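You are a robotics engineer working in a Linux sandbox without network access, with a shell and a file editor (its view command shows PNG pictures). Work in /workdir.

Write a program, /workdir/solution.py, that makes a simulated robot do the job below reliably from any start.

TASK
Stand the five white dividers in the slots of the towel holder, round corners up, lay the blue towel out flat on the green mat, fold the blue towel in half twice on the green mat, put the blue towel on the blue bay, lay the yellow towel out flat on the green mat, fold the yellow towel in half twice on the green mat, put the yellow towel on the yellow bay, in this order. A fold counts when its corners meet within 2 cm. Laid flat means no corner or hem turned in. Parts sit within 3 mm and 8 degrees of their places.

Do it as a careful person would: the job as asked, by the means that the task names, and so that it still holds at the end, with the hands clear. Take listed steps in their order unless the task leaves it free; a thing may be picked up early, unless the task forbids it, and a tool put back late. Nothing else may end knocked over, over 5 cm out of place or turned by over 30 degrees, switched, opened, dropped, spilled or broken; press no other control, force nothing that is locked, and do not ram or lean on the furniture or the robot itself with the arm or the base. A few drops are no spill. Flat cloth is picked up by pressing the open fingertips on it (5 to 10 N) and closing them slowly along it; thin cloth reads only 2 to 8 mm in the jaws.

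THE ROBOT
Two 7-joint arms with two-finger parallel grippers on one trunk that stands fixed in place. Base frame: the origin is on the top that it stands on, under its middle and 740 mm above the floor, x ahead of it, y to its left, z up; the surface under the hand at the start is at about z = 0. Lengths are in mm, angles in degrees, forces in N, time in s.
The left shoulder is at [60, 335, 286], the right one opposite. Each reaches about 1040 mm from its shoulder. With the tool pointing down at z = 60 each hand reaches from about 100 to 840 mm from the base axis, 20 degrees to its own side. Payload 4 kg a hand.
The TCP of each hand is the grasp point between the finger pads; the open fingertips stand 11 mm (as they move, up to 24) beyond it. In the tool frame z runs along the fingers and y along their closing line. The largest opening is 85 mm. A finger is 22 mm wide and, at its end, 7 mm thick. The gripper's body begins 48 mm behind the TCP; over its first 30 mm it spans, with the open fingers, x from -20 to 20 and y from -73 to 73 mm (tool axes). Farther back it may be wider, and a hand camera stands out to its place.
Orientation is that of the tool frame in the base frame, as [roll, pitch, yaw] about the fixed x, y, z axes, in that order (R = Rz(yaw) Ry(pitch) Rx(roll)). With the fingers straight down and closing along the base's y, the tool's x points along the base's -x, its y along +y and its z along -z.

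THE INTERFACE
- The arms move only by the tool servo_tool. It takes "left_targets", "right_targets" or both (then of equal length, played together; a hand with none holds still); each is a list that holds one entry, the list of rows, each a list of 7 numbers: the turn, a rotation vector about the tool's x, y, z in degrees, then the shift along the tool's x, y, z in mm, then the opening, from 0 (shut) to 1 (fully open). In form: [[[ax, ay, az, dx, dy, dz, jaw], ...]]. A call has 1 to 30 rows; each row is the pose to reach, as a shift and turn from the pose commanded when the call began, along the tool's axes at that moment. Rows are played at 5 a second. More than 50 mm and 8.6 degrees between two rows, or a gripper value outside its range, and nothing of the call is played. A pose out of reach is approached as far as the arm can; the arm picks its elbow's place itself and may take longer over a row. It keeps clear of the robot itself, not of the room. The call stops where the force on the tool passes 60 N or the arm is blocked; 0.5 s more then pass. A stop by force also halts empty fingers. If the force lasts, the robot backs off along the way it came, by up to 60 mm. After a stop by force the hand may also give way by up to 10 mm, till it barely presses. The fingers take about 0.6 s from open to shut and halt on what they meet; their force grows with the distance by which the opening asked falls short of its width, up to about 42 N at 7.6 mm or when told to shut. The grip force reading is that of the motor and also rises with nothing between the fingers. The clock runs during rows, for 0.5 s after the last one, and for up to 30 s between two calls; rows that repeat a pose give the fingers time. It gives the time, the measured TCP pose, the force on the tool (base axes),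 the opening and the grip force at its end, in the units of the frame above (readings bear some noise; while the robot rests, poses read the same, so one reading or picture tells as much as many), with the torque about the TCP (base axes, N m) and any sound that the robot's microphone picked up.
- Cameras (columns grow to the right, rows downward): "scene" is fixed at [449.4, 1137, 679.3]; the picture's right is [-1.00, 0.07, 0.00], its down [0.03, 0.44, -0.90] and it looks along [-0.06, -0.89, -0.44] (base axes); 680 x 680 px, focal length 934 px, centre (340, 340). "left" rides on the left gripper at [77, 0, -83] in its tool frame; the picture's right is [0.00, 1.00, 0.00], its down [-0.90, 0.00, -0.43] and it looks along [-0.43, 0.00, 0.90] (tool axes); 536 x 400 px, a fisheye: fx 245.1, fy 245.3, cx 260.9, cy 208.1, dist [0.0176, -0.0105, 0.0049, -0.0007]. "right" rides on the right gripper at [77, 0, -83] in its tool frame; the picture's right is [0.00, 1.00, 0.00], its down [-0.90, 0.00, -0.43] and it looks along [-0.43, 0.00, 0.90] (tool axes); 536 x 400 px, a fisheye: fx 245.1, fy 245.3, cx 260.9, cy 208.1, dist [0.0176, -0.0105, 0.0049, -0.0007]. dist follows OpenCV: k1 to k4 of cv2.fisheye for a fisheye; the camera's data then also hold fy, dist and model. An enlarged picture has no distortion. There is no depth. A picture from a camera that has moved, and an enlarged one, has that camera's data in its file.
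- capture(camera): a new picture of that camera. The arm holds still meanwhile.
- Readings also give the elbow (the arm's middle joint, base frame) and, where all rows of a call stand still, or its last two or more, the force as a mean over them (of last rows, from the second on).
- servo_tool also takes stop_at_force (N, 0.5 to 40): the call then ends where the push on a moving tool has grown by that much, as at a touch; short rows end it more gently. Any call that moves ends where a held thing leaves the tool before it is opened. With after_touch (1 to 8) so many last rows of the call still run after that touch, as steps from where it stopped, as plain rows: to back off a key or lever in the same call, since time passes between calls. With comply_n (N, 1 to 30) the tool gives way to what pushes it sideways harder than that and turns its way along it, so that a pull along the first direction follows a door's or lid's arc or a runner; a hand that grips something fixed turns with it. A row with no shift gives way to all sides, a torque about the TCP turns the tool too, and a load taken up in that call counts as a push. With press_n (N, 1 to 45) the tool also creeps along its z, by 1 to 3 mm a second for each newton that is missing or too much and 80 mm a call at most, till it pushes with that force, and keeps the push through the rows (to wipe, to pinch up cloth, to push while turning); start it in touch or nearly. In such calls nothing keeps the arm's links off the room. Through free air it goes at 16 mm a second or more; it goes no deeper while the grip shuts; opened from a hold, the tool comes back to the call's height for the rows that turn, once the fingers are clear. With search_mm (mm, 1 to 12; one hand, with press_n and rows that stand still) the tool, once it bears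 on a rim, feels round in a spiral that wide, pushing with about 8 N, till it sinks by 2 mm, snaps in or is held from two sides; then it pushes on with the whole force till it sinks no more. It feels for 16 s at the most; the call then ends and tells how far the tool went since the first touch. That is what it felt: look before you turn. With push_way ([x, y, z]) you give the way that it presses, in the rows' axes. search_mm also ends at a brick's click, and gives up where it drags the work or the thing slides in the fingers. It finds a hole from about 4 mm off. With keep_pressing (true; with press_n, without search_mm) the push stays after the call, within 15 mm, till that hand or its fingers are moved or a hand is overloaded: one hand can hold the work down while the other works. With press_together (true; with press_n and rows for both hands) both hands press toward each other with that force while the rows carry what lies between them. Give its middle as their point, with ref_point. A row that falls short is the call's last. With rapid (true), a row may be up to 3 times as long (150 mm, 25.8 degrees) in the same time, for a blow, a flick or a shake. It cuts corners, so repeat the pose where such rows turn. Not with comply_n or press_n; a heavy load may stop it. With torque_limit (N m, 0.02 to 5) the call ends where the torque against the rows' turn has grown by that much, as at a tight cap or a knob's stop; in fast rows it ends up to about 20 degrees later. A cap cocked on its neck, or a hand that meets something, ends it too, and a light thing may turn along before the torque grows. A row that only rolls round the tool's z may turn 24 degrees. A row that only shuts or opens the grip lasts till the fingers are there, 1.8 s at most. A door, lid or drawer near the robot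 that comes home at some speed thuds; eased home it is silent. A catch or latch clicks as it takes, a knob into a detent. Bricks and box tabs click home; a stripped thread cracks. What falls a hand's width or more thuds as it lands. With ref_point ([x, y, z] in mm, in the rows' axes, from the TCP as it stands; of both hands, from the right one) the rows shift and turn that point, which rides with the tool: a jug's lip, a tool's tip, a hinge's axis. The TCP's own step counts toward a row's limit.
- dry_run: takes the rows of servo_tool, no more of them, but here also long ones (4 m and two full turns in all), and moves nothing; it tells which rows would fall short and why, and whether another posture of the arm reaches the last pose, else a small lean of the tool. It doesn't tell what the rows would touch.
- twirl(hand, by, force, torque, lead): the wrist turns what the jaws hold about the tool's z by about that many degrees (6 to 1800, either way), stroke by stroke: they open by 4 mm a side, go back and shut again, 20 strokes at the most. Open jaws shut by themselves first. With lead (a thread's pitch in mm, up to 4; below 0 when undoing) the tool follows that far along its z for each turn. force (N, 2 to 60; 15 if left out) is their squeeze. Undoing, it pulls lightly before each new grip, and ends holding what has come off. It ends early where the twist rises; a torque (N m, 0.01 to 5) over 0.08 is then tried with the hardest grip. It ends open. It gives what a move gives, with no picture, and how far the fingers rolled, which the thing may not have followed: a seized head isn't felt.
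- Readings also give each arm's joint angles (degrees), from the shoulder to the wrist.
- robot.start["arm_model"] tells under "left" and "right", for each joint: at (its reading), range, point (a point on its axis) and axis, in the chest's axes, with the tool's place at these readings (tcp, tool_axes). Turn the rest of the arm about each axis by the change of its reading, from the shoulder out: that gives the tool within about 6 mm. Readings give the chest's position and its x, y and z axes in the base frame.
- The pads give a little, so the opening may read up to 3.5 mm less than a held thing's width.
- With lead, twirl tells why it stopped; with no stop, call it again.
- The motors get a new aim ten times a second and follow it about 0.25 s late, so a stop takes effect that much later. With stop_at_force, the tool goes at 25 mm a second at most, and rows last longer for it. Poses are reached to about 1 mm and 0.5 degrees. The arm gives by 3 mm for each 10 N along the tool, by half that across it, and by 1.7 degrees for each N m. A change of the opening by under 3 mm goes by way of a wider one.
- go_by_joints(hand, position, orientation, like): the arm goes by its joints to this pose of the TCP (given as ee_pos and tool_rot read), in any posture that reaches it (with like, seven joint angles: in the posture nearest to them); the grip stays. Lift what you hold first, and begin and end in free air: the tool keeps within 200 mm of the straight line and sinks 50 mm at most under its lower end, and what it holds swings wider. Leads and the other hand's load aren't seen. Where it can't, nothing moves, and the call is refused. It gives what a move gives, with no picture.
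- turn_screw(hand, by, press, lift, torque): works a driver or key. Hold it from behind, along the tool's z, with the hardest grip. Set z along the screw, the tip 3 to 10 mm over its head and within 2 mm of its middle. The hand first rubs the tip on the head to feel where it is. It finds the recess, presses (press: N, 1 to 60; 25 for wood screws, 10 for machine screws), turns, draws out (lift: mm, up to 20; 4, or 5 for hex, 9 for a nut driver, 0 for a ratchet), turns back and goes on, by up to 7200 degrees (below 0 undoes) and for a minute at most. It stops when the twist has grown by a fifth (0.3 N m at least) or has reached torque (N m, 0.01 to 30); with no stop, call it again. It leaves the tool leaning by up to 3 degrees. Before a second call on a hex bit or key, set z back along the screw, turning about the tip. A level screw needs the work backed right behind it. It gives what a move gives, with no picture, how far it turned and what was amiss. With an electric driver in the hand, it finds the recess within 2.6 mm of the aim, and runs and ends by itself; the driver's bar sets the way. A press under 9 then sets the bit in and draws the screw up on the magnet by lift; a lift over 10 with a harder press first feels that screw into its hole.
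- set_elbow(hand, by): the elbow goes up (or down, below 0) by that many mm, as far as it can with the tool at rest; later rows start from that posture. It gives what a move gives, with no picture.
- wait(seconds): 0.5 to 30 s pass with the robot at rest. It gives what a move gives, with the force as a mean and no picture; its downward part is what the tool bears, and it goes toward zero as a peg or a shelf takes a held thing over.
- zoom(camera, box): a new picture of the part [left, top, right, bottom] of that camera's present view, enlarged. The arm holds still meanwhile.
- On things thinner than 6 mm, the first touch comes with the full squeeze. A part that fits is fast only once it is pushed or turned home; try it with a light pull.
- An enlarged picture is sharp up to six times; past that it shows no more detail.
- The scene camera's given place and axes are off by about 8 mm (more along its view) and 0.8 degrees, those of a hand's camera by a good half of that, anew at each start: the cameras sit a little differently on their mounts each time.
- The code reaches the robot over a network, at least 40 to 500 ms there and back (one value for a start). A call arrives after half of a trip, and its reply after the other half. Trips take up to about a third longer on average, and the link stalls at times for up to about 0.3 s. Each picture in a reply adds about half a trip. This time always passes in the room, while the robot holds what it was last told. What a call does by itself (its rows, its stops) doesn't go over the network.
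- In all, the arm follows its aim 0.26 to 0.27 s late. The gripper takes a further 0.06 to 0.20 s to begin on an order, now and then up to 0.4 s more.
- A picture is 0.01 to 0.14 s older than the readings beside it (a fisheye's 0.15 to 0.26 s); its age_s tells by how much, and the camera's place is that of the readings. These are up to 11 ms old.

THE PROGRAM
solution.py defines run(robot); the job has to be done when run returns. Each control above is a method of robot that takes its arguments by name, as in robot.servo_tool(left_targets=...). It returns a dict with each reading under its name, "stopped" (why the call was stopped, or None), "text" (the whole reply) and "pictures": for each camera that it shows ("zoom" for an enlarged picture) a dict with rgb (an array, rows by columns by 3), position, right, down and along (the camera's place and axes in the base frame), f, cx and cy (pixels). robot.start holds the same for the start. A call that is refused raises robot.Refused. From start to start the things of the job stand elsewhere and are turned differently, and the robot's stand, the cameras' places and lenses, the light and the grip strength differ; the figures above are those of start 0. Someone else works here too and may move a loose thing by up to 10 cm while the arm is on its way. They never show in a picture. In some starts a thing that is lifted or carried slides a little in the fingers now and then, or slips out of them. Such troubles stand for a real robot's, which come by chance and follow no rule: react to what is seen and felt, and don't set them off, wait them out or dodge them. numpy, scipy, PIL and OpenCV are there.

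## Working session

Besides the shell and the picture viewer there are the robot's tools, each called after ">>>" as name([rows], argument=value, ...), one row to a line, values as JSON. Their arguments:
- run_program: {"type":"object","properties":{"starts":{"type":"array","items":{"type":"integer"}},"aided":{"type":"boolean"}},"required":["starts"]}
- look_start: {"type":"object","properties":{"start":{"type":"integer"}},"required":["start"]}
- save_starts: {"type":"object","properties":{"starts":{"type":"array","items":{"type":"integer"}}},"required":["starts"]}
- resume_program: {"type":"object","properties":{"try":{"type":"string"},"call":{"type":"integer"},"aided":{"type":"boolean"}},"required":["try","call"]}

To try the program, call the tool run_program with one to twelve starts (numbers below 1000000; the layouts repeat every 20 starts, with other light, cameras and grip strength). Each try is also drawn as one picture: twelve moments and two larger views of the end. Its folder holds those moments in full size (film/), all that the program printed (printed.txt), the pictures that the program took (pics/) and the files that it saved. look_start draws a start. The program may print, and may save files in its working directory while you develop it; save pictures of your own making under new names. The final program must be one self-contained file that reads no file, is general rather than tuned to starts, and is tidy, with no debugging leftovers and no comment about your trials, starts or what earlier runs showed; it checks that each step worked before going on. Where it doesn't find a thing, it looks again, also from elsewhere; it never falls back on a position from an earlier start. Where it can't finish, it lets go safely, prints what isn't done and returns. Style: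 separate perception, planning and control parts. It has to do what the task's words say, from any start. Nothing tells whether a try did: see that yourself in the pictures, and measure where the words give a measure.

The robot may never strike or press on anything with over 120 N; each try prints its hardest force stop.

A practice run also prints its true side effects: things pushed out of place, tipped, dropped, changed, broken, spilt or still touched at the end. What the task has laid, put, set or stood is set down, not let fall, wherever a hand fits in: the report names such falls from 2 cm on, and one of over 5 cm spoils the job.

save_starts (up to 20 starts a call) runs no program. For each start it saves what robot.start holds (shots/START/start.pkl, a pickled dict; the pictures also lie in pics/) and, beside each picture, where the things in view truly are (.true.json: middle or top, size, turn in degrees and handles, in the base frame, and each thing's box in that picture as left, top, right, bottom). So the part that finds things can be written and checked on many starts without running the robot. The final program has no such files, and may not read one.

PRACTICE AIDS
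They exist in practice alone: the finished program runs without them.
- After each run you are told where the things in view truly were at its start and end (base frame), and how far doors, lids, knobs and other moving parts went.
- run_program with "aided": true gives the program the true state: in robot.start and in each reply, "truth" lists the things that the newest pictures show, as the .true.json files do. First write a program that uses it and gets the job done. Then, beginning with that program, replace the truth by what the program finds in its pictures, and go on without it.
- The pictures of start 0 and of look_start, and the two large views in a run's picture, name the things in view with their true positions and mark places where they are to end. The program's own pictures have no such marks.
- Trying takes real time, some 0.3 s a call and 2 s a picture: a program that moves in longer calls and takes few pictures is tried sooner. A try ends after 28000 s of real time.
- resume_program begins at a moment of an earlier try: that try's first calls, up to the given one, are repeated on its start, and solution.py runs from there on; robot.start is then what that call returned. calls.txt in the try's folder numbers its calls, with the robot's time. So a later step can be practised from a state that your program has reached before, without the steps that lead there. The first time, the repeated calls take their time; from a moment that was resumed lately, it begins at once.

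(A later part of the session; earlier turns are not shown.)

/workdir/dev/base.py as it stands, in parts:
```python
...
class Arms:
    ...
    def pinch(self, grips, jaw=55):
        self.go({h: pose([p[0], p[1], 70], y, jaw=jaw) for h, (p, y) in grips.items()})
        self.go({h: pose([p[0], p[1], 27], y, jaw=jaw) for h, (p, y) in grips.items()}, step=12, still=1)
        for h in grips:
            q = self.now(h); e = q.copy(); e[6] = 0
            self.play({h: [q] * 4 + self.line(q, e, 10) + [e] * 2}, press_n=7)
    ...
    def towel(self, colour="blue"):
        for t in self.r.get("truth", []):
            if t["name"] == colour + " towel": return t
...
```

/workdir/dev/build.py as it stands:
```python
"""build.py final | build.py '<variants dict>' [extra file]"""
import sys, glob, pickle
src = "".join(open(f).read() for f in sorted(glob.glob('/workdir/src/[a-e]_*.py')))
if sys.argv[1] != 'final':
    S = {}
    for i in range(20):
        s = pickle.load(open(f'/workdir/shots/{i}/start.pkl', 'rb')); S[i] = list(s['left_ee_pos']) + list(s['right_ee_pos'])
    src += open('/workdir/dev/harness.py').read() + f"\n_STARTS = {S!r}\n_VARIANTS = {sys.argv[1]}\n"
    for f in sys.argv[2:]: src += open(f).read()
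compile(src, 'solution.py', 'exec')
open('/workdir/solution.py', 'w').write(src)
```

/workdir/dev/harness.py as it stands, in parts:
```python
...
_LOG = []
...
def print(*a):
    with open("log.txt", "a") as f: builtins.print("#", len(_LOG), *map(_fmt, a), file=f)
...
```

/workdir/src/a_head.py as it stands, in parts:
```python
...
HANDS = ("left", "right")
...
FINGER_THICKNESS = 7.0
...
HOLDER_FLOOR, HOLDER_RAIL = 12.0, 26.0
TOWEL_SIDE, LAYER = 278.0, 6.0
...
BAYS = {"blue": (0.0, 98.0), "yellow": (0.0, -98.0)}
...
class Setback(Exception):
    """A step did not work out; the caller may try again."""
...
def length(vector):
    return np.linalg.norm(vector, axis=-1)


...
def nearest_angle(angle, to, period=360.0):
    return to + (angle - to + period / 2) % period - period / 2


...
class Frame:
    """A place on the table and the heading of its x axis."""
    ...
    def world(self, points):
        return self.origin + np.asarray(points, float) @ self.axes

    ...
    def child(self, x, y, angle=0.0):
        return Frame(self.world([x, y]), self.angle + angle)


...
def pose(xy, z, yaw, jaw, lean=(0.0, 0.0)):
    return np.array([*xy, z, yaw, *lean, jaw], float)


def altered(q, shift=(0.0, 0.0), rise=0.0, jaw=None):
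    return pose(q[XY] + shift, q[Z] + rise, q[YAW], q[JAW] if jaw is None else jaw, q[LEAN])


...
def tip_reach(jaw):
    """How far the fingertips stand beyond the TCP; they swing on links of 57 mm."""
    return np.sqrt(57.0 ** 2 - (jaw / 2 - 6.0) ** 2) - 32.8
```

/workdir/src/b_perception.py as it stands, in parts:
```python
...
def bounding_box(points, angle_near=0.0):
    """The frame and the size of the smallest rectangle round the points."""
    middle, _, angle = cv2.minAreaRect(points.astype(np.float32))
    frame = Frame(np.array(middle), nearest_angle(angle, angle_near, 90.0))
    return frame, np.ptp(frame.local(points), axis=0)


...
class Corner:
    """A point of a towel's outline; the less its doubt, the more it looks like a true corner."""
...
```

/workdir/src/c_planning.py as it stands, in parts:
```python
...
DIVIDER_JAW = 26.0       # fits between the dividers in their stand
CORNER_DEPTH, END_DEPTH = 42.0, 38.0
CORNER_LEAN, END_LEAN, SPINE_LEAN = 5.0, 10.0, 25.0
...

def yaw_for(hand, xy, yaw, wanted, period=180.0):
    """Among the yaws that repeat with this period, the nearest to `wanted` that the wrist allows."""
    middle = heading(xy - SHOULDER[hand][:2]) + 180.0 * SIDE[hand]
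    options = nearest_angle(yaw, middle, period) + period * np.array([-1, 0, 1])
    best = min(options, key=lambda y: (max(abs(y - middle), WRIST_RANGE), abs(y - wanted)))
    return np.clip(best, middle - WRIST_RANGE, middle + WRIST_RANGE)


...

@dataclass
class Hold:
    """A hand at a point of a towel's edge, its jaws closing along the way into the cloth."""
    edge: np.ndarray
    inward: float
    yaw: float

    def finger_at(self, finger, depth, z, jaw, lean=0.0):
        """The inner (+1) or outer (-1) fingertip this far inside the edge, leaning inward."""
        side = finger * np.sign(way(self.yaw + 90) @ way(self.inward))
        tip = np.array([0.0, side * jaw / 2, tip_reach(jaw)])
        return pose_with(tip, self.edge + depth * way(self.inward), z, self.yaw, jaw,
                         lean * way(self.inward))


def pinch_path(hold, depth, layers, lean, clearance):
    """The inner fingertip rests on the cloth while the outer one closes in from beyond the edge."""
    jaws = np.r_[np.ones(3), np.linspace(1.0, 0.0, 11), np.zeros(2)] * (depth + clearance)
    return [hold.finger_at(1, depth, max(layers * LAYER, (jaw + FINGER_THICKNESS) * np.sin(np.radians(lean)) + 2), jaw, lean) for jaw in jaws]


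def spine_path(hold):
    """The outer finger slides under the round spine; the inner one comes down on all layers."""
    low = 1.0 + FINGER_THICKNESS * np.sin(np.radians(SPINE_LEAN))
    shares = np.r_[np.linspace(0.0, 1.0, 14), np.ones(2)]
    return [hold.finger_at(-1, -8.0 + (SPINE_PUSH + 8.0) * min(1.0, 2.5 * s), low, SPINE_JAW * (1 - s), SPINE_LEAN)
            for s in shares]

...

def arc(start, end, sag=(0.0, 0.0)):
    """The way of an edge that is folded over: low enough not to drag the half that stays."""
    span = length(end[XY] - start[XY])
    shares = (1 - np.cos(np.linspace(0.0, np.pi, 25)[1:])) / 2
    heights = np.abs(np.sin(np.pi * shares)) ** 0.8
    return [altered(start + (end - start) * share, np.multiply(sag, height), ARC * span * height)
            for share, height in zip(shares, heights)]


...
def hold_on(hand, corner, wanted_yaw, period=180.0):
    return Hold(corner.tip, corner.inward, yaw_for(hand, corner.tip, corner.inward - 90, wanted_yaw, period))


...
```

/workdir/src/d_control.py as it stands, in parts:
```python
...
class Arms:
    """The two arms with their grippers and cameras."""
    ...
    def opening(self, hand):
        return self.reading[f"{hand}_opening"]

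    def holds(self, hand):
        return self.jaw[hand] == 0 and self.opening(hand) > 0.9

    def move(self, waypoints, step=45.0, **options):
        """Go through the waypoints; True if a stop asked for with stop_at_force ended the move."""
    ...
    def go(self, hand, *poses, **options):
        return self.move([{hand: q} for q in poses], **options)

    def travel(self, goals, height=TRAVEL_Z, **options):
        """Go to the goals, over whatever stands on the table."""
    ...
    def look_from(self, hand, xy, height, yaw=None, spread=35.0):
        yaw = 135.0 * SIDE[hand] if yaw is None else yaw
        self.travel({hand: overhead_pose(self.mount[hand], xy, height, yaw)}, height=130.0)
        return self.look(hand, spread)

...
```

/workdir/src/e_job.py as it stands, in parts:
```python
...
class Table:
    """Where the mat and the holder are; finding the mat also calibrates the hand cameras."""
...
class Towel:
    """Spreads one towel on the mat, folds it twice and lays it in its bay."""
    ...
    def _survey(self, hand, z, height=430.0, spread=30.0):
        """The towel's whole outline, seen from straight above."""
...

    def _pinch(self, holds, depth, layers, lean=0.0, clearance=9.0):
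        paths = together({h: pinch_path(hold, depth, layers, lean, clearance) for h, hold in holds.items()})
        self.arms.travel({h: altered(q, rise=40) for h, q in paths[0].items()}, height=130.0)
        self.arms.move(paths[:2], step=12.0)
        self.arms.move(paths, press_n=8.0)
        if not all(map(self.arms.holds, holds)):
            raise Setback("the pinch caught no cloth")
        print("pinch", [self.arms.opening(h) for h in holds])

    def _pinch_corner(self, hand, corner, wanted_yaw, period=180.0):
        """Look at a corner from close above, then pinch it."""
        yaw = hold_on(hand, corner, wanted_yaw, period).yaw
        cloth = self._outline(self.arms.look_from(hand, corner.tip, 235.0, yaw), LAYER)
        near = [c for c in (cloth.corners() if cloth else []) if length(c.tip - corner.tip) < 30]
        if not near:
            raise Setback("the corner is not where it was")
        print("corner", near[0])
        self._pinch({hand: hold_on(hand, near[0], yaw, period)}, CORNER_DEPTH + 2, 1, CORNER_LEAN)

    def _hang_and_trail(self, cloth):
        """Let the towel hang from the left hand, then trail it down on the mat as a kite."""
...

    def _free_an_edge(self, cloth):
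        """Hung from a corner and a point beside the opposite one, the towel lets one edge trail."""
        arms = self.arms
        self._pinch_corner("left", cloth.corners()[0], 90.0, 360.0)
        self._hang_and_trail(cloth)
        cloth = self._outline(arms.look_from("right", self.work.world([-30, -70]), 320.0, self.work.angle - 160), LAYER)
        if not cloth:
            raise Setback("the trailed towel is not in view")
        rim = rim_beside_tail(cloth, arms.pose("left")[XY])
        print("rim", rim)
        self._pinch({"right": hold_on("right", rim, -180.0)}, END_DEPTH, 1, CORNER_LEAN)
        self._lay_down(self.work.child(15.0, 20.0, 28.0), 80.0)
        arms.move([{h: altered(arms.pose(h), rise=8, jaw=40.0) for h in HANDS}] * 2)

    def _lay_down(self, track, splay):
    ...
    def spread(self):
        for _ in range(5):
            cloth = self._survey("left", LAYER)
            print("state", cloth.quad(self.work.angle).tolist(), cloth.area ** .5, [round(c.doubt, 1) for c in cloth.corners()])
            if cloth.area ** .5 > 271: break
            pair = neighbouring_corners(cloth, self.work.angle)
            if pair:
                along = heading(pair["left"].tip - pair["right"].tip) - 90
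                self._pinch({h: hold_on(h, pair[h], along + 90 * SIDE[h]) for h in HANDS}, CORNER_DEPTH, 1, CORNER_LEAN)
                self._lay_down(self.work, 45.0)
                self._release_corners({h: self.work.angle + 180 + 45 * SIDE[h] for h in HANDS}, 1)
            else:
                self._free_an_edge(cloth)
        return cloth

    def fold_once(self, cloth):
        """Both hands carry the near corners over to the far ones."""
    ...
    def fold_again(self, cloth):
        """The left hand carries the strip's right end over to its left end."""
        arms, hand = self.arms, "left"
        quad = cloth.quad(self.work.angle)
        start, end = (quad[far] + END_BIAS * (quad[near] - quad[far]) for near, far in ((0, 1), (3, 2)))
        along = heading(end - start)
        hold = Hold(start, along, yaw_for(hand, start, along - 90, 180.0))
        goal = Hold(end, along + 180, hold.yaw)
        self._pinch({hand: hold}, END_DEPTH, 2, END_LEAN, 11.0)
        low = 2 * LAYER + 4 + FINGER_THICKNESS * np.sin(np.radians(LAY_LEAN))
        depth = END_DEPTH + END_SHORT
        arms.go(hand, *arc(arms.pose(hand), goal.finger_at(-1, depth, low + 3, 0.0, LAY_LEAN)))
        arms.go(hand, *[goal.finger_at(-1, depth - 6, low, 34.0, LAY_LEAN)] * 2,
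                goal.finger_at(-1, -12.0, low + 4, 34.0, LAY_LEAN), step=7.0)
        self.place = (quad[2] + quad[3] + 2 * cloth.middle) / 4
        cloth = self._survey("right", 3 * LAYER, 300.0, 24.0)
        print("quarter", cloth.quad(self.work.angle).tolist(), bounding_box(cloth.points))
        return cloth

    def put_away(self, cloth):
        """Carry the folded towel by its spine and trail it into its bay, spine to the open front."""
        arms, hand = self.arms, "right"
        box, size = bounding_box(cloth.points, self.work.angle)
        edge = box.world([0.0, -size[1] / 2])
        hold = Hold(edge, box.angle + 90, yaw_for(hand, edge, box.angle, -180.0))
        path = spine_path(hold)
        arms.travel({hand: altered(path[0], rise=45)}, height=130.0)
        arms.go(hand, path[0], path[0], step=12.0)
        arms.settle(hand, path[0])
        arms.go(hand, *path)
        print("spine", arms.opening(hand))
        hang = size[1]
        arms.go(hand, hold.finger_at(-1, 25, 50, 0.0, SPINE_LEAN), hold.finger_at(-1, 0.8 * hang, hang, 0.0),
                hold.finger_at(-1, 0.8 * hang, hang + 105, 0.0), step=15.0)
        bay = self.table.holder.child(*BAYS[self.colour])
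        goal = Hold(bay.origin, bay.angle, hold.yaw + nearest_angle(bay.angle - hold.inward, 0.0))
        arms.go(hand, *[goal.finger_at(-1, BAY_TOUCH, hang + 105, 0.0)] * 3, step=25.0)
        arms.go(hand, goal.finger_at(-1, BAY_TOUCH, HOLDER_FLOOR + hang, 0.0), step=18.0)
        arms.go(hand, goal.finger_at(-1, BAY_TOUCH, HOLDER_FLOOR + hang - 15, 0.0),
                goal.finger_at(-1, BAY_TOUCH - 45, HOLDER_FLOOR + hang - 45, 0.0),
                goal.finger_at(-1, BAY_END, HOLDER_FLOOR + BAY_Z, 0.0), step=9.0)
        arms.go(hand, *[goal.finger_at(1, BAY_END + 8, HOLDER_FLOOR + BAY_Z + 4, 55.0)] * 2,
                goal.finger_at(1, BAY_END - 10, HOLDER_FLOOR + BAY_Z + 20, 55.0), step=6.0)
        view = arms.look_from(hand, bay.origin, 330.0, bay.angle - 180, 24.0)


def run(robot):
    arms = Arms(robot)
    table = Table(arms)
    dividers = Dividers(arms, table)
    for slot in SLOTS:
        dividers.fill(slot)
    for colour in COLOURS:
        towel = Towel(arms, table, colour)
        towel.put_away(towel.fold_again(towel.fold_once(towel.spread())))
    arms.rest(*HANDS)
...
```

>>> run_program(starts=[1,2,5], aided=true)

```text
start 1: the program ran to its end; ended at 535 s after 207 calls; force stops 0; side effects: none; picture: runs/017_start1/film.png
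truly, at the start (base frame, mm): white divider middle [578.0, -422.0, 44.0], turned -9.0 degrees; white divider middle [584.0, -380.0, 44.0], turned -9.0 degrees; white divider middle [591.0, -339.0, 44.0], turned -9.0 degrees; white divider middle [598.0, -297.0, 44.0], turned -9.0 degrees; white divider middle [605.0, -256.0, 44.0], turned -9.0 degrees; blue towel middle [281.0, 348.0, 23.0], its own corners [[221.0, 386.0, 3.0], [297.0, 330.0, 4.0], [364.0, 234.0, 12.0], [226.0, 411.0, 38.0]], 27% lying open; green mat top [365.0, 60.0, 0.0], turned -90.0 degrees; blue bay top [305.0, -237.0, 12.0], turned -90.0 degrees; yellow towel middle [481.0, 348.0, 23.0], its own corners [[421.0, 386.0, 3.0], [497.0, 330.0, 4.0], [566.0, 236.0, 12.0], [426.0, 409.0, 37.0]], 27% lying open; yellow bay top [305.0, -433.0, 12.0], turned -90.0 degrees; wooden towel holder middle [315.0, -335.0, 13.0], turned -90.0 degrees; divider stand middle [591.0, -339.0, 9.0], turned -9.0 degrees
truly, at the end (base frame, mm): white divider middle [578.0, -422.0, 44.0], turned -9.0 degrees; white divider middle [584.0, -380.0, 44.0], turned -9.0 degrees; white divider middle [591.0, -339.0, 44.0], turned -9.0 degrees; white divider middle [598.0, -297.0, 44.0], turned -9.0 degrees; white divider middle [605.0, -256.0, 44.0], turned -9.0 degrees; blue towel middle [286.0, -235.0, 26.0], its own corners [[341.0, -295.0, 26.0], [331.0, -309.0, 26.0], [350.0, -304.0, 15.0], [360.0, -291.0, 27.0]], 27% lying open; green mat top [365.0, 60.0, 0.0], turned -90.0 degrees; blue bay top [305.0, -237.0, 12.0], turned -90.0 degrees; yellow towel middle [292.0, -429.0, 26.0], its own corners [[368.0, -479.0, 19.0], [350.0, -498.0, 22.0], [340.0, -503.0, 15.0], [361.0, -483.0, 17.0]], 28% lying open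; yellow bay top [305.0, -433.0, 12.0], turned -90.0 degrees; divider stand middle [591.0, -339.0, 9.0], turned -9.0 degrees; wooden towel holder middle [315.0, -335.0, 13.0], turned -90.0 degrees

start 2: the program ran to its end; ended at 497 s after 209 calls; force stops 0; side effects: none; picture: runs/017_start2/film.png
truly, at the start (base frame, mm): white divider middle [542.0, -426.0, 44.0], turned -4.0 degrees; white divider middle [545.0, -384.0, 44.0], turned -4.0 degrees; white divider middle [548.0, -342.0, 44.0], turned -4.0 degrees; white divider middle [551.0, -300.0, 44.0], turned -4.0 degrees; white divider middle [553.0, -258.0, 44.0], turned -4.0 degrees; blue towel middle [281.0, 348.0, 23.0], its own corners [[221.0, 386.0, 3.0], [297.0, 330.0, 4.0], [364.0, 234.0, 12.0], [226.0, 411.0, 38.0]], 27% lying open; green mat top [365.0, 60.0, 0.0], turned -90.0 degrees; blue bay top [305.0, -237.0, 12.0], turned -90.0 degrees; yellow towel middle [481.0, 348.0, 23.0], its own corners [[421.0, 386.0, 3.0], [497.0, 330.0, 4.0], [566.0, 236.0, 12.0], [426.0, 409.0, 37.0]], 27% lying open; yellow bay top [305.0, -433.0, 12.0], turned -90.0 degrees; divider stand middle [548.0, -342.0, 9.0], turned -4.0 degrees; wooden towel holder middle [315.0, -335.0, 13.0], turned -90.0 degrees
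truly, at the end (base frame, mm): white divider middle [542.0, -426.0, 44.0], turned -4.0 degrees; white divider middle [545.0, -384.0, 44.0], turned -4.0 degrees; white divider middle [548.0, -342.0, 44.0], turned -4.0 degrees; white divider middle [551.0, -300.0, 44.0], turned -4.0 degrees; white divider middle [553.0, -258.0, 44.0], turned -4.0 degrees; blue towel middle [292.0, -233.0, 27.0], its own corners [[363.0, -287.0, 21.0], [348.0, -303.0, 30.0], [337.0, -306.0, 15.0], [350.0, -290.0, 22.0]], 27% lying open; green mat top [365.0, 60.0, 0.0], turned -90.0 degrees; blue bay top [305.0, -237.0, 12.0], turned -90.0 degrees; yellow towel middle [282.0, -432.0, 25.0], its own corners [[326.0, -508.0, 26.0], [345.0, -494.0, 20.0], [345.0, -496.0, 29.0], [359.0, -479.0, 30.0]], 28% lying open; yellow bay top [305.0, -432.0, 12.0], turned -90.0 degrees; divider stand middle [548.0, -342.0, 9.0], turned -4.0 degrees; wooden towel holder middle [315.0, -335.0, 13.0], turned -90.0 degrees

start 5: the program ran to its end; ended at 494 s after 203 calls; force stops 0; side effects: none; picture: runs/017_start5/film.png
truly, at the start (base frame, mm): white divider middle [565.0, -410.0, 44.0], turned -21.0 degrees; white divider middle [580.0, -370.0, 44.0], turned -21.0 degrees; white divider middle [595.0, -331.0, 44.0], turned -21.0 degrees; white divider middle [610.0, -292.0, 44.0], turned -21.0 degrees; white divider middle [624.0, -253.0, 44.0], turned -21.0 degrees; blue towel middle [281.0, 348.0, 23.0], its own corners [[221.0, 386.0, 3.0], [297.0, 330.0, 4.0], [364.0, 234.0, 12.0], [226.0, 411.0, 38.0]], 27% lying open; green mat top [365.0, 60.0, 0.0], turned -90.0 degrees; blue bay top [305.0, -237.0, 12.0], turned -90.0 degrees; yellow towel middle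 [481.0, 348.0, 23.0], its own corners [[421.0, 386.0, 3.0], [497.0, 330.0, 4.0], [566.0, 236.0, 12.0], [426.0, 409.0, 37.0]], 27% lying open; yellow bay top [305.0, -433.0, 12.0], turned -90.0 degrees; divider stand middle [595.0, -331.0, 9.0], turned -21.0 degrees; wooden towel holder middle [315.0, -335.0, 13.0], turned -90.0 degrees
truly, at the end (base frame, mm): white divider middle [565.0, -410.0, 44.0], turned -21.0 degrees; white divider middle [580.0, -370.0, 44.0], turned -21.0 degrees; white divider middle [595.0, -331.0, 44.0], turned -21.0 degrees; white divider middle [610.0, -292.0, 44.0], turned -21.0 degrees; white divider middle [624.0, -253.0, 44.0], turned -21.0 degrees; blue towel middle [300.0, -233.0, 27.0], its own corners [[362.0, -286.0, 36.0], [343.0, -305.0, 37.0], [335.0, -305.0, 15.0], [365.0, -287.0, 16.0]], 25% lying open; green mat top [365.0, 60.0, 0.0], turned -90.0 degrees; blue bay top [305.0, -237.0, 12.0], turned -90.0 degrees; yellow towel middle [292.0, -429.0, 27.0], its own corners [[348.0, -490.0, 28.0], [334.0, -501.0, 27.0], [350.0, -502.0, 15.0], [364.0, -481.0, 29.0]], 27% lying open; yellow bay top [305.0, -433.0, 12.0], turned -90.0 degrees; divider stand middle [595.0, -331.0, 9.0], turned -21.0 degrees; wooden towel holder middle [315.0, -335.0, 13.0], turned -90.0 degrees
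```

```bash
cd /workdir && python3 dev/tw.py - - 'survey|put_away' | grep -v 'File "' && python3 dev/v.py pics '17:1,2,5:fold|put_away' 300 6
```

```text
== start 1
# 0 variant 1 {'SLOTS': ()}
# 56 state [[169.7 378.6] [361.7 233.7] [364.6 358.4] [250.8 428.6]] 142.3 [1.7 3.1 3.7 8.0 9.0]
# 59 corner [[363.6 236.1] 129.1 1.4]
# 62 pinch [3.3]
# 68 rim [[369.0 -6.2] 68.3 inf]
# 71 pinch [7.5]
# 73 width 244.0 282.4 False [204.6 -109.3]
  T81 spread blue c[464  92   5] top19 open0.78 [536 -86   4] [300  50   3] [424 285  11] [468  40   3]
  T84 spread blue c[464  92   5] top19 open0.78 [536 -86   4] [300  50   3] [424 285  11] [468  40   3]
# 84 state [[301.6 51.1] [534.1 -82.9] [600.9 32.5] [423.4 285.8]] 239.8 [0.9 1.3 1.3 2.6]
# 87 pinch [3.5 6.0]
# 89 width 207.0 220.2 True [104.7 -105.3]
  T97 spread blue c[380  64   3] top13 open1.0 [241 -74   3] [513 -70  13] [517 197   3] [246 204   5]
# 97 state [[243.3 -72.0] [513.9 -71.2] [516.4 195.3] [247.3 202.4]] 273.7 [1.3 1.3 1.3 1.9]
# 100 pinch [5.1 5.6]
  T106 fold_once blue c[445  63   7] top20 open0.51 [505 -64  14] [510 -71  12] [517 197   3] [512 189  17]
# 106 half [[378.2 -74.6] [509.3 -69.6] [514.9 193.0] [385.0 202.1]] [[[444.8 62.1] -1.5] [140.8 281.3]]
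# 110 pinch [10.3]
  T116 fold_again blue c[448 130  14] top44 open0.27 [504 186  16] [518 179  15] [518 196   3] [513 189  13] max3d 22 xy 17
# 116 quarter [[378.4 70.0] [516.9 60.2] [513.5 192.3] [384.9 198.4]] [[[449.8 129.0] -2.4] [147.2 137.4]]
# 120 spine 12.6
  T128 put_away blue c[ 286 -235   26] top53 open0.27 [ 341 -295   26] [ 331 -309   26] [ 350 -304   15] [ 360 -291   27] max3d 34 xy 34
  T132 spread blue c[ 286 -235   26] top53 open0.27 [ 341 -295   26] [ 331 -309   26] [ 350 -304   15] [ 360 -291   27] max3d 34 xy 34
  T135 spread blue c[ 286 -235   26] top53 open0.27 [ 341 -295   26] [ 331 -309   26] [ 350 -304   15] [ 360 -291   27] max3d 34 xy 34
# 135 state [[371.2 372.2] [563.1 236.3] [564.0 359.2] [449.2 425.0]] 140.0 [1.8 3.1 3.3 4.4 7.0 11.8]
# 138 corner [[565.6 238.4] 131.4 1.5]
# 141 pinch [3.1]
# 148 rim [[378.3 -2.6] 51.6 inf]
# 151 pinch [8.5]
# 153 width 227.2 253.6 True [202.3 -127.8]
  T161 spread blue c[ 286 -235   26] top53 open0.27 [ 341 -295   26] [ 331 -309   26] [ 350 -304   15] [ 360 -291   27] max3d 34 xy 34
  T161 spread yell c[452  82   5] top19 open0.84 [ 487 -101    4] [274  65   3] [437 275  18] [515  32   3]
# 161 state [[276.4 65.0] [486.4 -99.6] [596.2 46.5] [436.2 277.6]] 249.9 [1.4 1.6 1.7 1.9 5.9]
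# 164 pinch [3.1 6.0]
# 166 width 207.7 226.0 True [285.2 -105.3]
  T174 spread blue c[ 286 -235   26] top53 open0.27 [ 341 -295   26] [ 331 -309   26] [ 350 -304   15] [ 360 -291   27] max3d 34 xy 34
  T174 spread yell c[378  59   3] top14 open1.0 [240 -78   3] [513 -74  14] [516 194   3] [245 198   3]
# 174 state [[241.9 -76.7] [514.7 -75.4] [514.6 192.4] [245.0 195.1]] 275.3 [1.2 1.5 1.6 2.0]
# 177 pinch [6.0 5.6]
  T183 fold_once blue c[ 286 -235   26] top53 open0.27 [ 341 -295   26] [ 331 -309   26] [ 350 -304   15] [ 360 -291   27] max3d 34 xy 34
  T183 fold_once yell c[446  58   7] top20 open0.52 [510 -67  17] [511 -76  13] [516 195   3] [508 184  20]
# 183 half [[379.1 -79.2] [510.8 -75.3] [512.7 190.5] [382.6 196.6]] [[[444.4 57.8] -0.8] [140.1 281.0]]
# 187 pinch [10.4]
  T193 fold_again blue c[ 286 -235   26] top53 open0.27 [ 341 -295   26] [ 331 -309   26] [ 350 -304   15] [ 360 -291   27] max3d 34 xy 34
  T193 fold_again yell c[447 125  13] top44 open0.27 [507 185  15] [517 172  17] [516 194   3] [510 187   9] max3d 26 xy 22
# 193 quarter [[378.1 62.4] [514.3 55.7] [511.3 189.8] [382.8 193.5]] [[[448.2 123.9] -2.1] [142.9 139.7]]
# 198 spine 12.9
  T206 put_away blue c[ 286 -235   26] top53 open0.27 [ 341 -295   26] [ 331 -309   26] [ 350 -304   15] [ 360 -291   27] max3d 34 xy 34
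  T206 put_away yell c[ 292 -429   26] top52 open0.28 [ 368 -479   19] [ 350 -498   22] [ 340 -503   15] [ 361 -483   17] max3d 37 xy 37
# 207 real 785.5
== start 2
# 0 variant 2 {'SLOTS': ()}
# 56 state [[169.9 373.0] [361.8 234.1] [364.7 357.4] [246.6 427.9]] 142.2 [1.7 3.2 3.3 4.5 8.5 9.1]
# 59 corner [[363.8 235.4] 128.9 1.4]
# 62 pinch [3.8]
# 68 rim [[361.1 -26.2] 59.4 inf]
# 71 pinch [2.8]
# 73 width 257.0 291.5 False [200.6 -121.4]
  T81 spread blue c[465  89   5] top17 open0.75 [534 -92   3] [305  51   3] [422 286  13] [453  40   3]
  T84 spread blue c[465  89   5] top17 open0.75 [534 -92   3] [305  51   3] [422 286  13] [453  40   3]
# 84 state [[307.4 51.3] [532.6 -90.3] [594.4 20.1] [421.4 285.3]] 235.0 [1.0 1.1 1.2 4.1 5.2]
# 87 pinch [3.8 4.1]
# 89 width 205.0 220.6 True [104.9 -105.0]
  T97 spread blue c[380  51   4] top21 open0.98 [244 -88   3] [519 -76  12] [511 192   3] [237 178   4]
# 97 state [[246.1 -85.7] [519.6 -76.0] [509.3 190.4] [238.3 176.9]] 271.0 [1.0 1.1 1.5 1.8]
# 100 pinch [3.3 3.8]
  T106 fold_once blue c[447  54   7] top19 open0.52 [513 -72  17] [517 -78  12] [513 191   3] [506 184  17]
# 106 half [[383.0 -84.6] [515.5 -75.8] [510.6 187.2] [379.2 190.0]] [[[446.2 53.0] 0.4] [138.9 279.1]]
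# 110 pinch [8.4]
  T116 fold_again blue c[446 121  13] top42 open0.26 [505 184  15] [516 170  20] [513 191   3] [508 185   9] max3d 27 xy 21
# 116 quarter [[379.7 59.3] [516.8 55.0] [508.7 186.6] [380.0 187.5]] [[[447.5 120.4] 0.0] [144.0 138.0]]
# 120 spine 12.3
  T128 put_away blue c[ 292 -233   27] top55 open0.27 [ 363 -287   21] [ 348 -303   30] [ 337 -306   15] [ 350 -290   22] max3d 33 xy 32
  T133 spread blue c[ 292 -233   27] top55 open0.27 [ 363 -287   21] [ 348 -303   30] [ 337 -306   15] [ 350 -290   22] max3d 33 xy 32
  T136 spread blue c[ 292 -233   27] top55 open0.27 [ 363 -287   21] [ 348 -303   30] [ 337 -306   15] [ 350 -290   22] max3d 33 xy 32
# 136 state [[371.4 372.6] [564.3 236.4] [563.2 360.2] [452.8 425.3]] 139.6 [1.4 2.9 3.4 4.3 8.3 12.3]
# 139 corner [[566.0 238.9] 131.4 1.6]
# 142 pinch [3.8]
# 149 rim [[365.2 -9.1] 58.5 inf]
# 152 pinch [3.1]
# 154 width 245.2 278.8 True [202.9 -120.2]
  T162 spread blue c[ 292 -233   27] top55 open0.27 [ 363 -287   21] [ 348 -303   30] [ 337 -306   15] [ 350 -290   22] max3d 33 xy 32
  T162 spread yell c[460  88   6] top19 open0.74 [529 -92   3] [301  52   3] [424 282  18] [451  38   3]
# 162 state [[303.1 52.6] [527.0 -89.1] [588.9 16.6] [424.1 284.8]] 234.2 [0.9 1.6 2.0 3.4 5.5]
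# 165 pinch [5.1 4.8]
# 167 width 208.3 230.1 True [105.2 -285.0]
  T175 spread blue c[ 292 -233   27] top55 open0.27 [ 363 -287   21] [ 348 -303   30] [ 337 -306   15] [ 350 -290   22] max3d 33 xy 32
  T175 spread yell c[382  66   3] top13 open1.0 [518 -73  10] [520 195  13] [246 209   3] [247 -66   3]
# 175 state [[248.4 -63.8] [516.5 -73.9] [520.6 195.7] [249.0 207.4]] 274.7 [1.3 1.6 1.7 2.0]
# 178 pinch [4.8 3.9]
  T184 fold_once blue c[ 292 -233   27] top55 open0.27 [ 363 -287   21] [ 348 -303   30] [ 337 -306   15] [ 350 -290   22] max3d 33 xy 32
  T184 fold_once yell c[452  63   6] top21 open0.52 [518 -71  10] [516 198  13] [521 186  21] [512 -73  20]
# 184 half [[383.0 -71.4] [512.7 -73.8] [515.7 196.9] [387.7 205.5]] [[[449.0 65.0] -1.5] [141.2 280.7]]
# 188 pinch [8.5]
  T194 fold_again blue c[ 292 -233   27] top55 open0.27 [ 363 -287   21] [ 348 -303   30] [ 337 -306   15] [ 350 -290   22] max3d 33 xy 32
  T194 fold_again yell c[454 131  13] top35 open0.27 [516 188  21] [516 196  11] [523 187  14] [509 209  13] max3d 26 xy 26
# 194 quarter [[386.1 64.4] [521.9 62.5] [507.5 208.2] [386.5 196.3]] [[[451.0 132.6] 2.2] [142.9 148.7]]
# 199 spine 10.0
  T207 put_away blue c[ 292 -233   27] top55 open0.27 [ 363 -287   21] [ 348 -303   30] [ 337 -306   15] [ 350 -290   22] max3d 33 xy 32
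  T207 put_away yell c[ 282 -432   25] top46 open0.28 [ 326 -508   26] [ 345 -494   20] [ 345 -496   29] [ 359 -479   30] max3d 44 xy 44
# 209 real 773.4
== start 5
# 0 variant 5 {'SLOTS': ()}
# 55 state [[170.0 377.4] [360.9 233.4] [364.9 358.6] [246.9 428.2]] 142.5 [1.8 3.1 3.4 4.6 7.3 9.9]
# 58 corner [[363.1 235.6] 129.1 1.4]
# 61 pinch [3.0]
# 67 rim [[368.8 -13.5] 56.1 inf]
# 70 pinch [6.0]
# 72 width 244.7 270.7 True [202.3 -123.9]
  T80 spread blue c[460  86   5] top17 open0.82 [ 506 -101    3] [289  60   3] [429 281  10] [490  44   3]
# 80 state [[290.7 61.4] [504.5 -99.1] [595.3 36.7] [430.4 281.1]] 247.0 [0.8 1.4 1.5 3.4 5.7]
# 83 pinch [3.0 5.7]
# 85 width 204.8 238.3 True [104.9 -105.2]
  T93 spread blue c[383  64   3] top11 open1.0 [246 -72   7] [518 -75  11] [520 197   3] [246 206   5]
# 93 state [[247.0 -71.2] [516.6 -76.5] [517.9 194.3] [246.9 203.9]] 274.5 [1.1 1.2 1.3 1.5]
# 96 pinch [4.0 3.0]
  T102 fold_once blue c[450  63   7] top19 open0.51 [512 -68  11] [517 -76   8] [521 197   3] [513 191  17]
# 102 half [[383.2 -73.1] [514.5 -74.3] [517.5 193.5] [387.4 204.0]] [[[449.9 65.1] -0.0] [139.0 282.0]]
# 106 pinch [10.1]
  T112 fold_again blue c[451 130  13] top43 open0.26 [513 190  17] [520 180  17] [521 196   3] [514 191  11] max3d 21 xy 16
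# 112 quarter [[384.9 69.1] [519.7 58.9] [516.4 190.9] [388.1 198.9]] [[[454.6 128.8] -1.8] [142.1 138.8]]
# 116 spine 13.0
  T124 put_away blue c[ 300 -233   27] top62 open0.25 [ 362 -286   36] [ 343 -305   37] [ 335 -305   15] [ 365 -287   16] max3d 39 xy 35
  T129 spread blue c[ 300 -233   27] top62 open0.25 [ 362 -286   36] [ 343 -305   37] [ 335 -305   15] [ 365 -287   16] max3d 39 xy 35
  T132 spread blue c[ 300 -233   27] top62 open0.25 [ 362 -286   36] [ 343 -305   37] [ 335 -305   15] [ 365 -287   16] max3d 39 xy 35
# 132 state [[370.6 378.2] [563.6 236.1] [564.4 358.3] [451.5 425.9]] 140.8 [1.7 3.1 3.6 4.4 8.6 12.6]
# 135 corner [[564.7 238.0] 130.9 1.6]
# 138 pinch [3.2]
# 145 rim [[396.7 -17.4] 48.1 inf]
# 148 pinch [5.0]
# 150 width 222.7 251.0 True [196.4 -137.6]
  T158 spread blue c[ 300 -233   27] top62 open0.25 [ 362 -286   36] [ 343 -305   37] [ 335 -305   15] [ 365 -287   16] max3d 39 xy 35
  T158 spread yell c[447  80   5] top18 open0.83 [ 474 -107    3] [269  75   3] [436 275  14] [494  26   3]
# 158 state [[271.0 72.3] [471.9 -105.5] [583.5 25.8] [436.5 275.5]] 248.5 [1.5 1.6 2.0 3.6]
# 161 pinch [3.2 5.6]
# 163 width 205.4 242.1 True [285.0 -105.4]
  T171 spread blue c[ 300 -233   27] top62 open0.25 [ 362 -286   36] [ 343 -305   37] [ 335 -305   15] [ 365 -287   16] max3d 39 xy 35
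  T171 spread yell c[386  61   3] top13 open0.99 [253 -77   5] [524 -75  13] [520 194   3] [247 199   3]
# 171 state [[253.9 -75.2] [523.5 -76.6] [517.0 193.0] [247.3 196.7]] 274.3 [1.3 1.4 1.4 1.7]
# 174 pinch [6.0 2.6]
  T180 fold_once blue c[ 300 -233   27] top62 open0.25 [ 362 -286   36] [ 343 -305   37] [ 335 -305   15] [ 365 -287   16] max3d 39 xy 35
  T180 fold_once yell c[454  60   7] top20 open0.51 [518 -71  10] [524 -77   7] [521 194   3] [512 188  20]
# 180 half [[388.9 -75.9] [521.6 -74.2] [517.7 189.8] [385.1 199.5]] [[[451.9 62.5] 0.8] [137.3 282.1]]
# 184 pinch [10.2]
  T190 fold_again blue c[ 300 -233   27] top62 open0.25 [ 362 -286   36] [ 343 -305   37] [ 335 -305   15] [ 365 -287   16] max3d 39 xy 35
  T190 fold_again yell c[454 127  14] top43 open0.27 [514 185  18] [523 176  16] [521 195   3] [513 191  14] max3d 23 xy 19
# 190 quarter [[386.6 62.4] [525.3 56.5] [516.0 191.1] [386.2 196.0]] [[[456.3 126.4] 0.0] [143.0 143.0]]
# 193 spine 12.5
  T201 put_away blue c[ 300 -233   27] top62 open0.25 [ 362 -286   36] [ 343 -305   37] [ 335 -305   15] [ 365 -287   16] max3d 39 xy 35
  T201 put_away yell c[ 292 -429   27] top55 open0.27 [ 348 -490   28] [ 334 -501   27] [ 350 -502   15] [ 364 -481   29] max3d 36 xy 36
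# 203 real 745.2
18 tiles
```

View /workdir/pics/sheet.jpg

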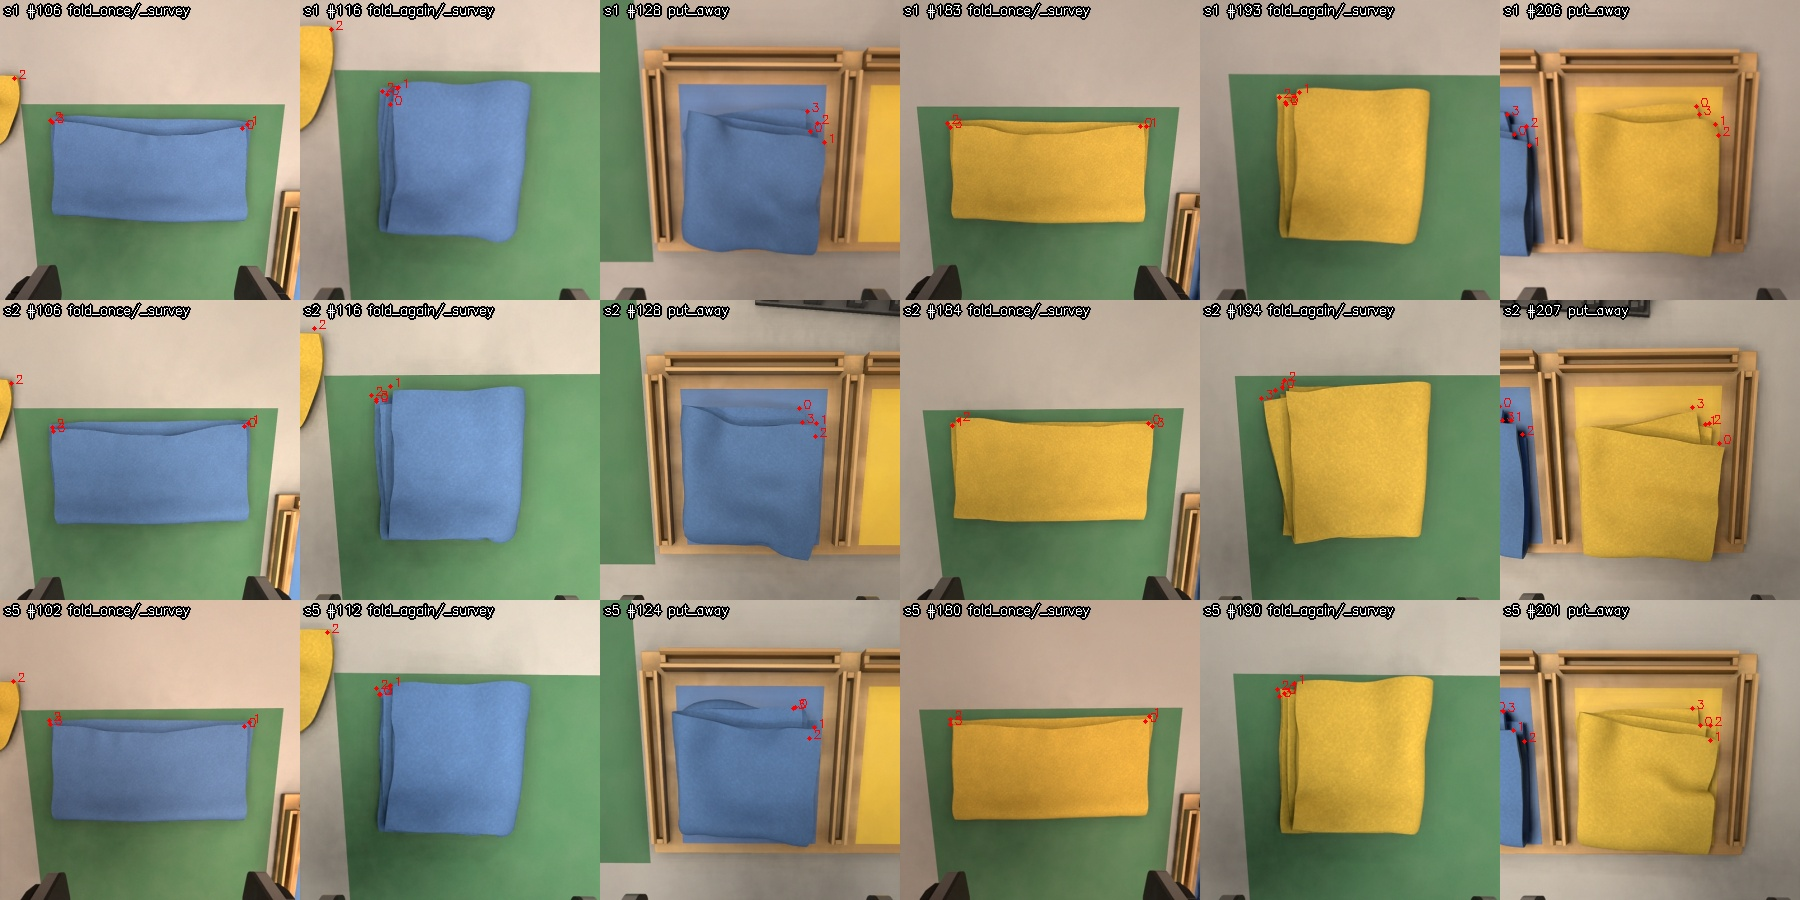

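```bash
cd /workdir && python3 - <<'EOF'
p='src/c_planning.py'; s=open(p).read()
a=s.index("CORNER_DEPTH, END_DEPTH ="); b=s.index("def yaw_for")
s=s[:a]+'''

@dataclass
class Pinch:
    """How to take up an edge: the fingers lean more and more as they close."""
    layers: int
    depth: float
    first_lean: float
    last_lean: float


CORNER_PINCH = Pinch(1, 42.0, 5.0, 5.0)
END_PINCH = Pinch(2, 38.0, 10.0, 10.0)
STACK_PINCH = Pinch(4, 55.0, 15.0, 35.0)
LAY_LEAN = 35.0
END_SHORT = 1.0
END_BIAS = 0.42
STACK_BIAS = 0.0
IRON = (7.0, 6.0, 8.0, -2.5)
ARC = 0.38
BAY_TOUCH, BAY_END, BAY_Z = 62.0, -15.0, 26.0
FOLD_SHORT = -3.0
RIM_OFF = 90
TRAIL_YAW = 90.0


'''+s[b:]
a=s.index("def pinch_path"); b=s.index("def arc(")
s=s[:a]+'''def pinch_path(hold, pinch):
    """The inner fingertip rests on the cloth while the outer one closes in from beyond the edge."""
    wide, held = pinch.depth + 10.0, (pinch.layers - 1) * LAYER
    path = []
    for jaw in np.r_[np.ones(3), np.linspace(1.0, 0.0, 13), np.zeros(2)] * wide:
        gap = max(jaw, held)
        lean = np.interp(gap, (held, wide), (pinch.last_lean, pinch.first_lean))
        z = max(pinch.layers * LAYER, (gap + FINGER_THICKNESS) * np.sin(np.radians(lean)) + 2)
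        path.append(altered(hold.finger_at(1, pinch.depth, z, gap, lean), jaw=jaw))
    return path


def corner_release_path(hold, layers):
    """Open outward, sweep the standing corner over with the inner finger and pat it flat."""
    top, jaw = layers * LAYER, 24.0
    return [hold.finger_at(1, CORNER_PINCH.depth, top + IRON[0], jaw), hold.finger_at(1, IRON[2], top + IRON[1], jaw),
            hold.finger_at(1, IRON[2], top + IRON[3], jaw), hold.finger_at(1, IRON[2], top + IRON[3], jaw),
            hold.finger_at(1, IRON[2], top + 15, jaw)]


'''+s[b:]
open(p,'w').write(s)
p='src/e_job.py'; s=open(p).read()
s=s.replace("def _pinch(self, holds, depth, layers, lean=0.0, clearance=9.0):","def _pinch(self, holds, pinch):").replace("pinch_path(hold, depth, layers, lean, clearance)","pinch_path(hold, pinch)")
s=s.replace("CORNER_DEPTH + 2, 1, CORNER_LEAN","CORNER_PINCH").replace("END_DEPTH, 1, CORNER_LEAN","CORNER_PINCH").replace("CORNER_DEPTH, 1, CORNER_LEAN","CORNER_PINCH").replace("END_DEPTH, 2, END_LEAN, 11.0","END_PINCH")
s=s.replace("CORNER_DEPTH","CORNER_PINCH.depth").replace("END_DEPTH","END_PINCH.depth")
s=s.replace('''    def _free_an_edge(''','''    def _shake_out(self, cloth):
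        """Lift the towel by a pleat of its top layer, so that folds drop out and corners trail."""
        arms = self.arms
        on_top = [pose(cloth.middle, 3 * LAYER + tip_reach(jaw), 110.0, jaw) for jaw in np.r_[np.full(4, 50.0), np.linspace(50.0, 0.0, 12), 0.0]]
        arms.travel({"left": altered(on_top[0], rise=55)}, height=130.0)
        arms.go("left", on_top[0], step=12.0)
        arms.go("left", *on_top, press_n=6.0)
        print("pleat", arms.opening("left"))
        if not arms.holds("left"):
            raise Setback("the pinch caught no cloth")
        self._hang_and_trail(cloth)
        self._let_go()

    def _let_go(self):
        self.arms.move([{h: altered(self.arms.pose(h), rise=8, jaw=max(40.0, self.arms.jaw[h])) for h in HANDS}] * 2)

    def _free_an_edge(''')
s=s.replace("        arms.move([{h: altered(arms.pose(h), rise=8, jaw=40.0) for h in HANDS}] * 2)\n","        self._let_go()\n")
a=s.index("    def put_away("); b=s.index("def run(robot)")
s=s[:a]+'''    def put_away(self, cloth, bay=None):
        """Carry the folded towel by all layers of its open edge and trail it into its bay."""
        arms, hand = self.arms, "right"
        box, size = bounding_box(cloth.points, self.work.angle)
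        hold = hold_on(hand, Corner(box.world([STACK_BIAS, size[1] / 2]), box.angle - 90, 0.0), -180.0)
        self._pinch({hand: hold}, STACK_PINCH)
        depth = STACK_PINCH.depth
        hang = size[1] - depth + 25
        arms.go(hand, hold.finger_at(1, depth + 10, 55, 0.0, STACK_PINCH.last_lean), hold.finger_at(1, hang, hang, 0.0),
                hold.finger_at(1, hang, hang + 105, 0.0), step=15.0)
        bay = bay or self.table.holder.child(*BAYS[self.colour])
        goal = Hold(bay.world([0.0, STACK_BIAS]), bay.angle, hold.yaw + nearest_angle(bay.angle - hold.inward, 0.0))
        arms.go(hand, *[goal.finger_at(1, BAY_TOUCH, hang + 105, 0.0)] * 3, step=25.0)
        arms.go(hand, goal.finger_at(1, BAY_TOUCH, FLOOR + hang, 0.0), step=18.0)
        arms.go(hand, goal.finger_at(1, BAY_TOUCH, FLOOR + hang - 15, 0.0),
                goal.finger_at(1, BAY_TOUCH - 35, FLOOR + hang - 40, 0.0),
                goal.finger_at(1, BAY_END, FLOOR + BAY_Z, 0.0), step=9.0)
        print("carried", arms.opening(hand))
        arms.go(hand, *[goal.finger_at(1, BAY_END + 8, FLOOR + BAY_Z + 4, 60.0)] * 2,
                goal.finger_at(1, BAY_END - 20, FLOOR + BAY_Z + 14, 60.0), step=6.0)
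        view = arms.look_from(hand, bay.origin, 330.0, bay.angle - 180, 24.0)
FLOOR = HOLDER_FLOOR


'''+s[b:]
open(p,'w').write(s)
EOF
cat > dev/x_cycle.py <<'EOF'
def _corners(colour):
    for c in _LOG[::-1]:
        for t in c[3].get("truth") or []:
            if t["name"] == colour + " towel": return np.array(t["own_corners"]), np.array(t["centre"]), t["lies_open"]
def _i(a): return str(np.round(a).astype(int).tolist()).replace(" ", "")
def _spread(c): return int(max(length(a - b) for a in c[:, :2] for b in c[:, :2])), int(max(length(a - b) for a in c for b in c))
def _custom_run(robot):
    global FLOOR
    arms = Arms(robot); table = Table(arms); towel = Towel(arms, table, "blue"); FLOOR = 0.0
    for k, var in enumerate(CYCLES):
        globals().update({k: Pinch(*v) if k.endswith("PINCH") else v for k, v in var.items()})
        for attempt in range(3):
            try:
                if k or attempt: towel._shake_out(towel._survey("left", 2 * LAYER))
                cloth = towel.spread(); c, m, o = _corners("blue")
                order = [int(((c - m)[:, :2] @ d).argmax()) for d in ((1, 1), (-1, 1), (-1, -1), (1, -1))]
                out = ["R", var, "flat", o * 100, _i(c[order, 2])]
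                cloth = towel.fold_once(cloth); c = _corners("blue")[0][order]
                out += ["half", _i(c[1] - c[0]), _i(c[2] - c[3])]
                cloth = towel.fold_again(cloth); c = _corners("blue")[0][order]
                out += ["quarter", _i(c[1:] - c[0]), _spread(c)]
                bay = Frame(np.array([400.0, 0.0]), 0.0)
                towel.put_away(cloth, bay); c, m, _ = _corners("blue"); c = c[order]; towel.place = bay.origin
                d = c[1:] - c[0]
                print(*out, "bay", _i(np.c_[d[:, 1], -d[:, 0], d[:, 2]]), _spread(c), "at", _i(m[:2] - bay.origin))
                break
            except Setback as e:
                print("SETBACK", e); towel._let_go()
EOF
python3 dev/build.py '{1:{"CYCLES":[{"STACK_PINCH":(4,55,15,35)},{"STACK_PINCH":(4,45,18,40)},{"STACK_PINCH":(4,65,13,30)}]}, 2:{"CYCLES":[{"STACK_PINCH":(4,55,15,15),"IRON":(3,0,4,-1)},{"STACK_PINCH":(4,65,12,12),"IRON":(7,6,26,-3)},{"STACK_PINCH":(4,60,15,0),"IRON":(2,-1.5,15,-2)}]}, 5:{"CYCLES":[{"STACK_PINCH":(4,55,15,25),"STACK_BIAS":18},{"STACK_PINCH":(4,40,30,45),"STACK_BIAS":0,"END_PINCH":(2,42,10,25)},{"STACK_PINCH":(4,50,20,25),"END_BIAS":0.3}]}}' dev/x_cycle.py
```

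```text
(no output)
```

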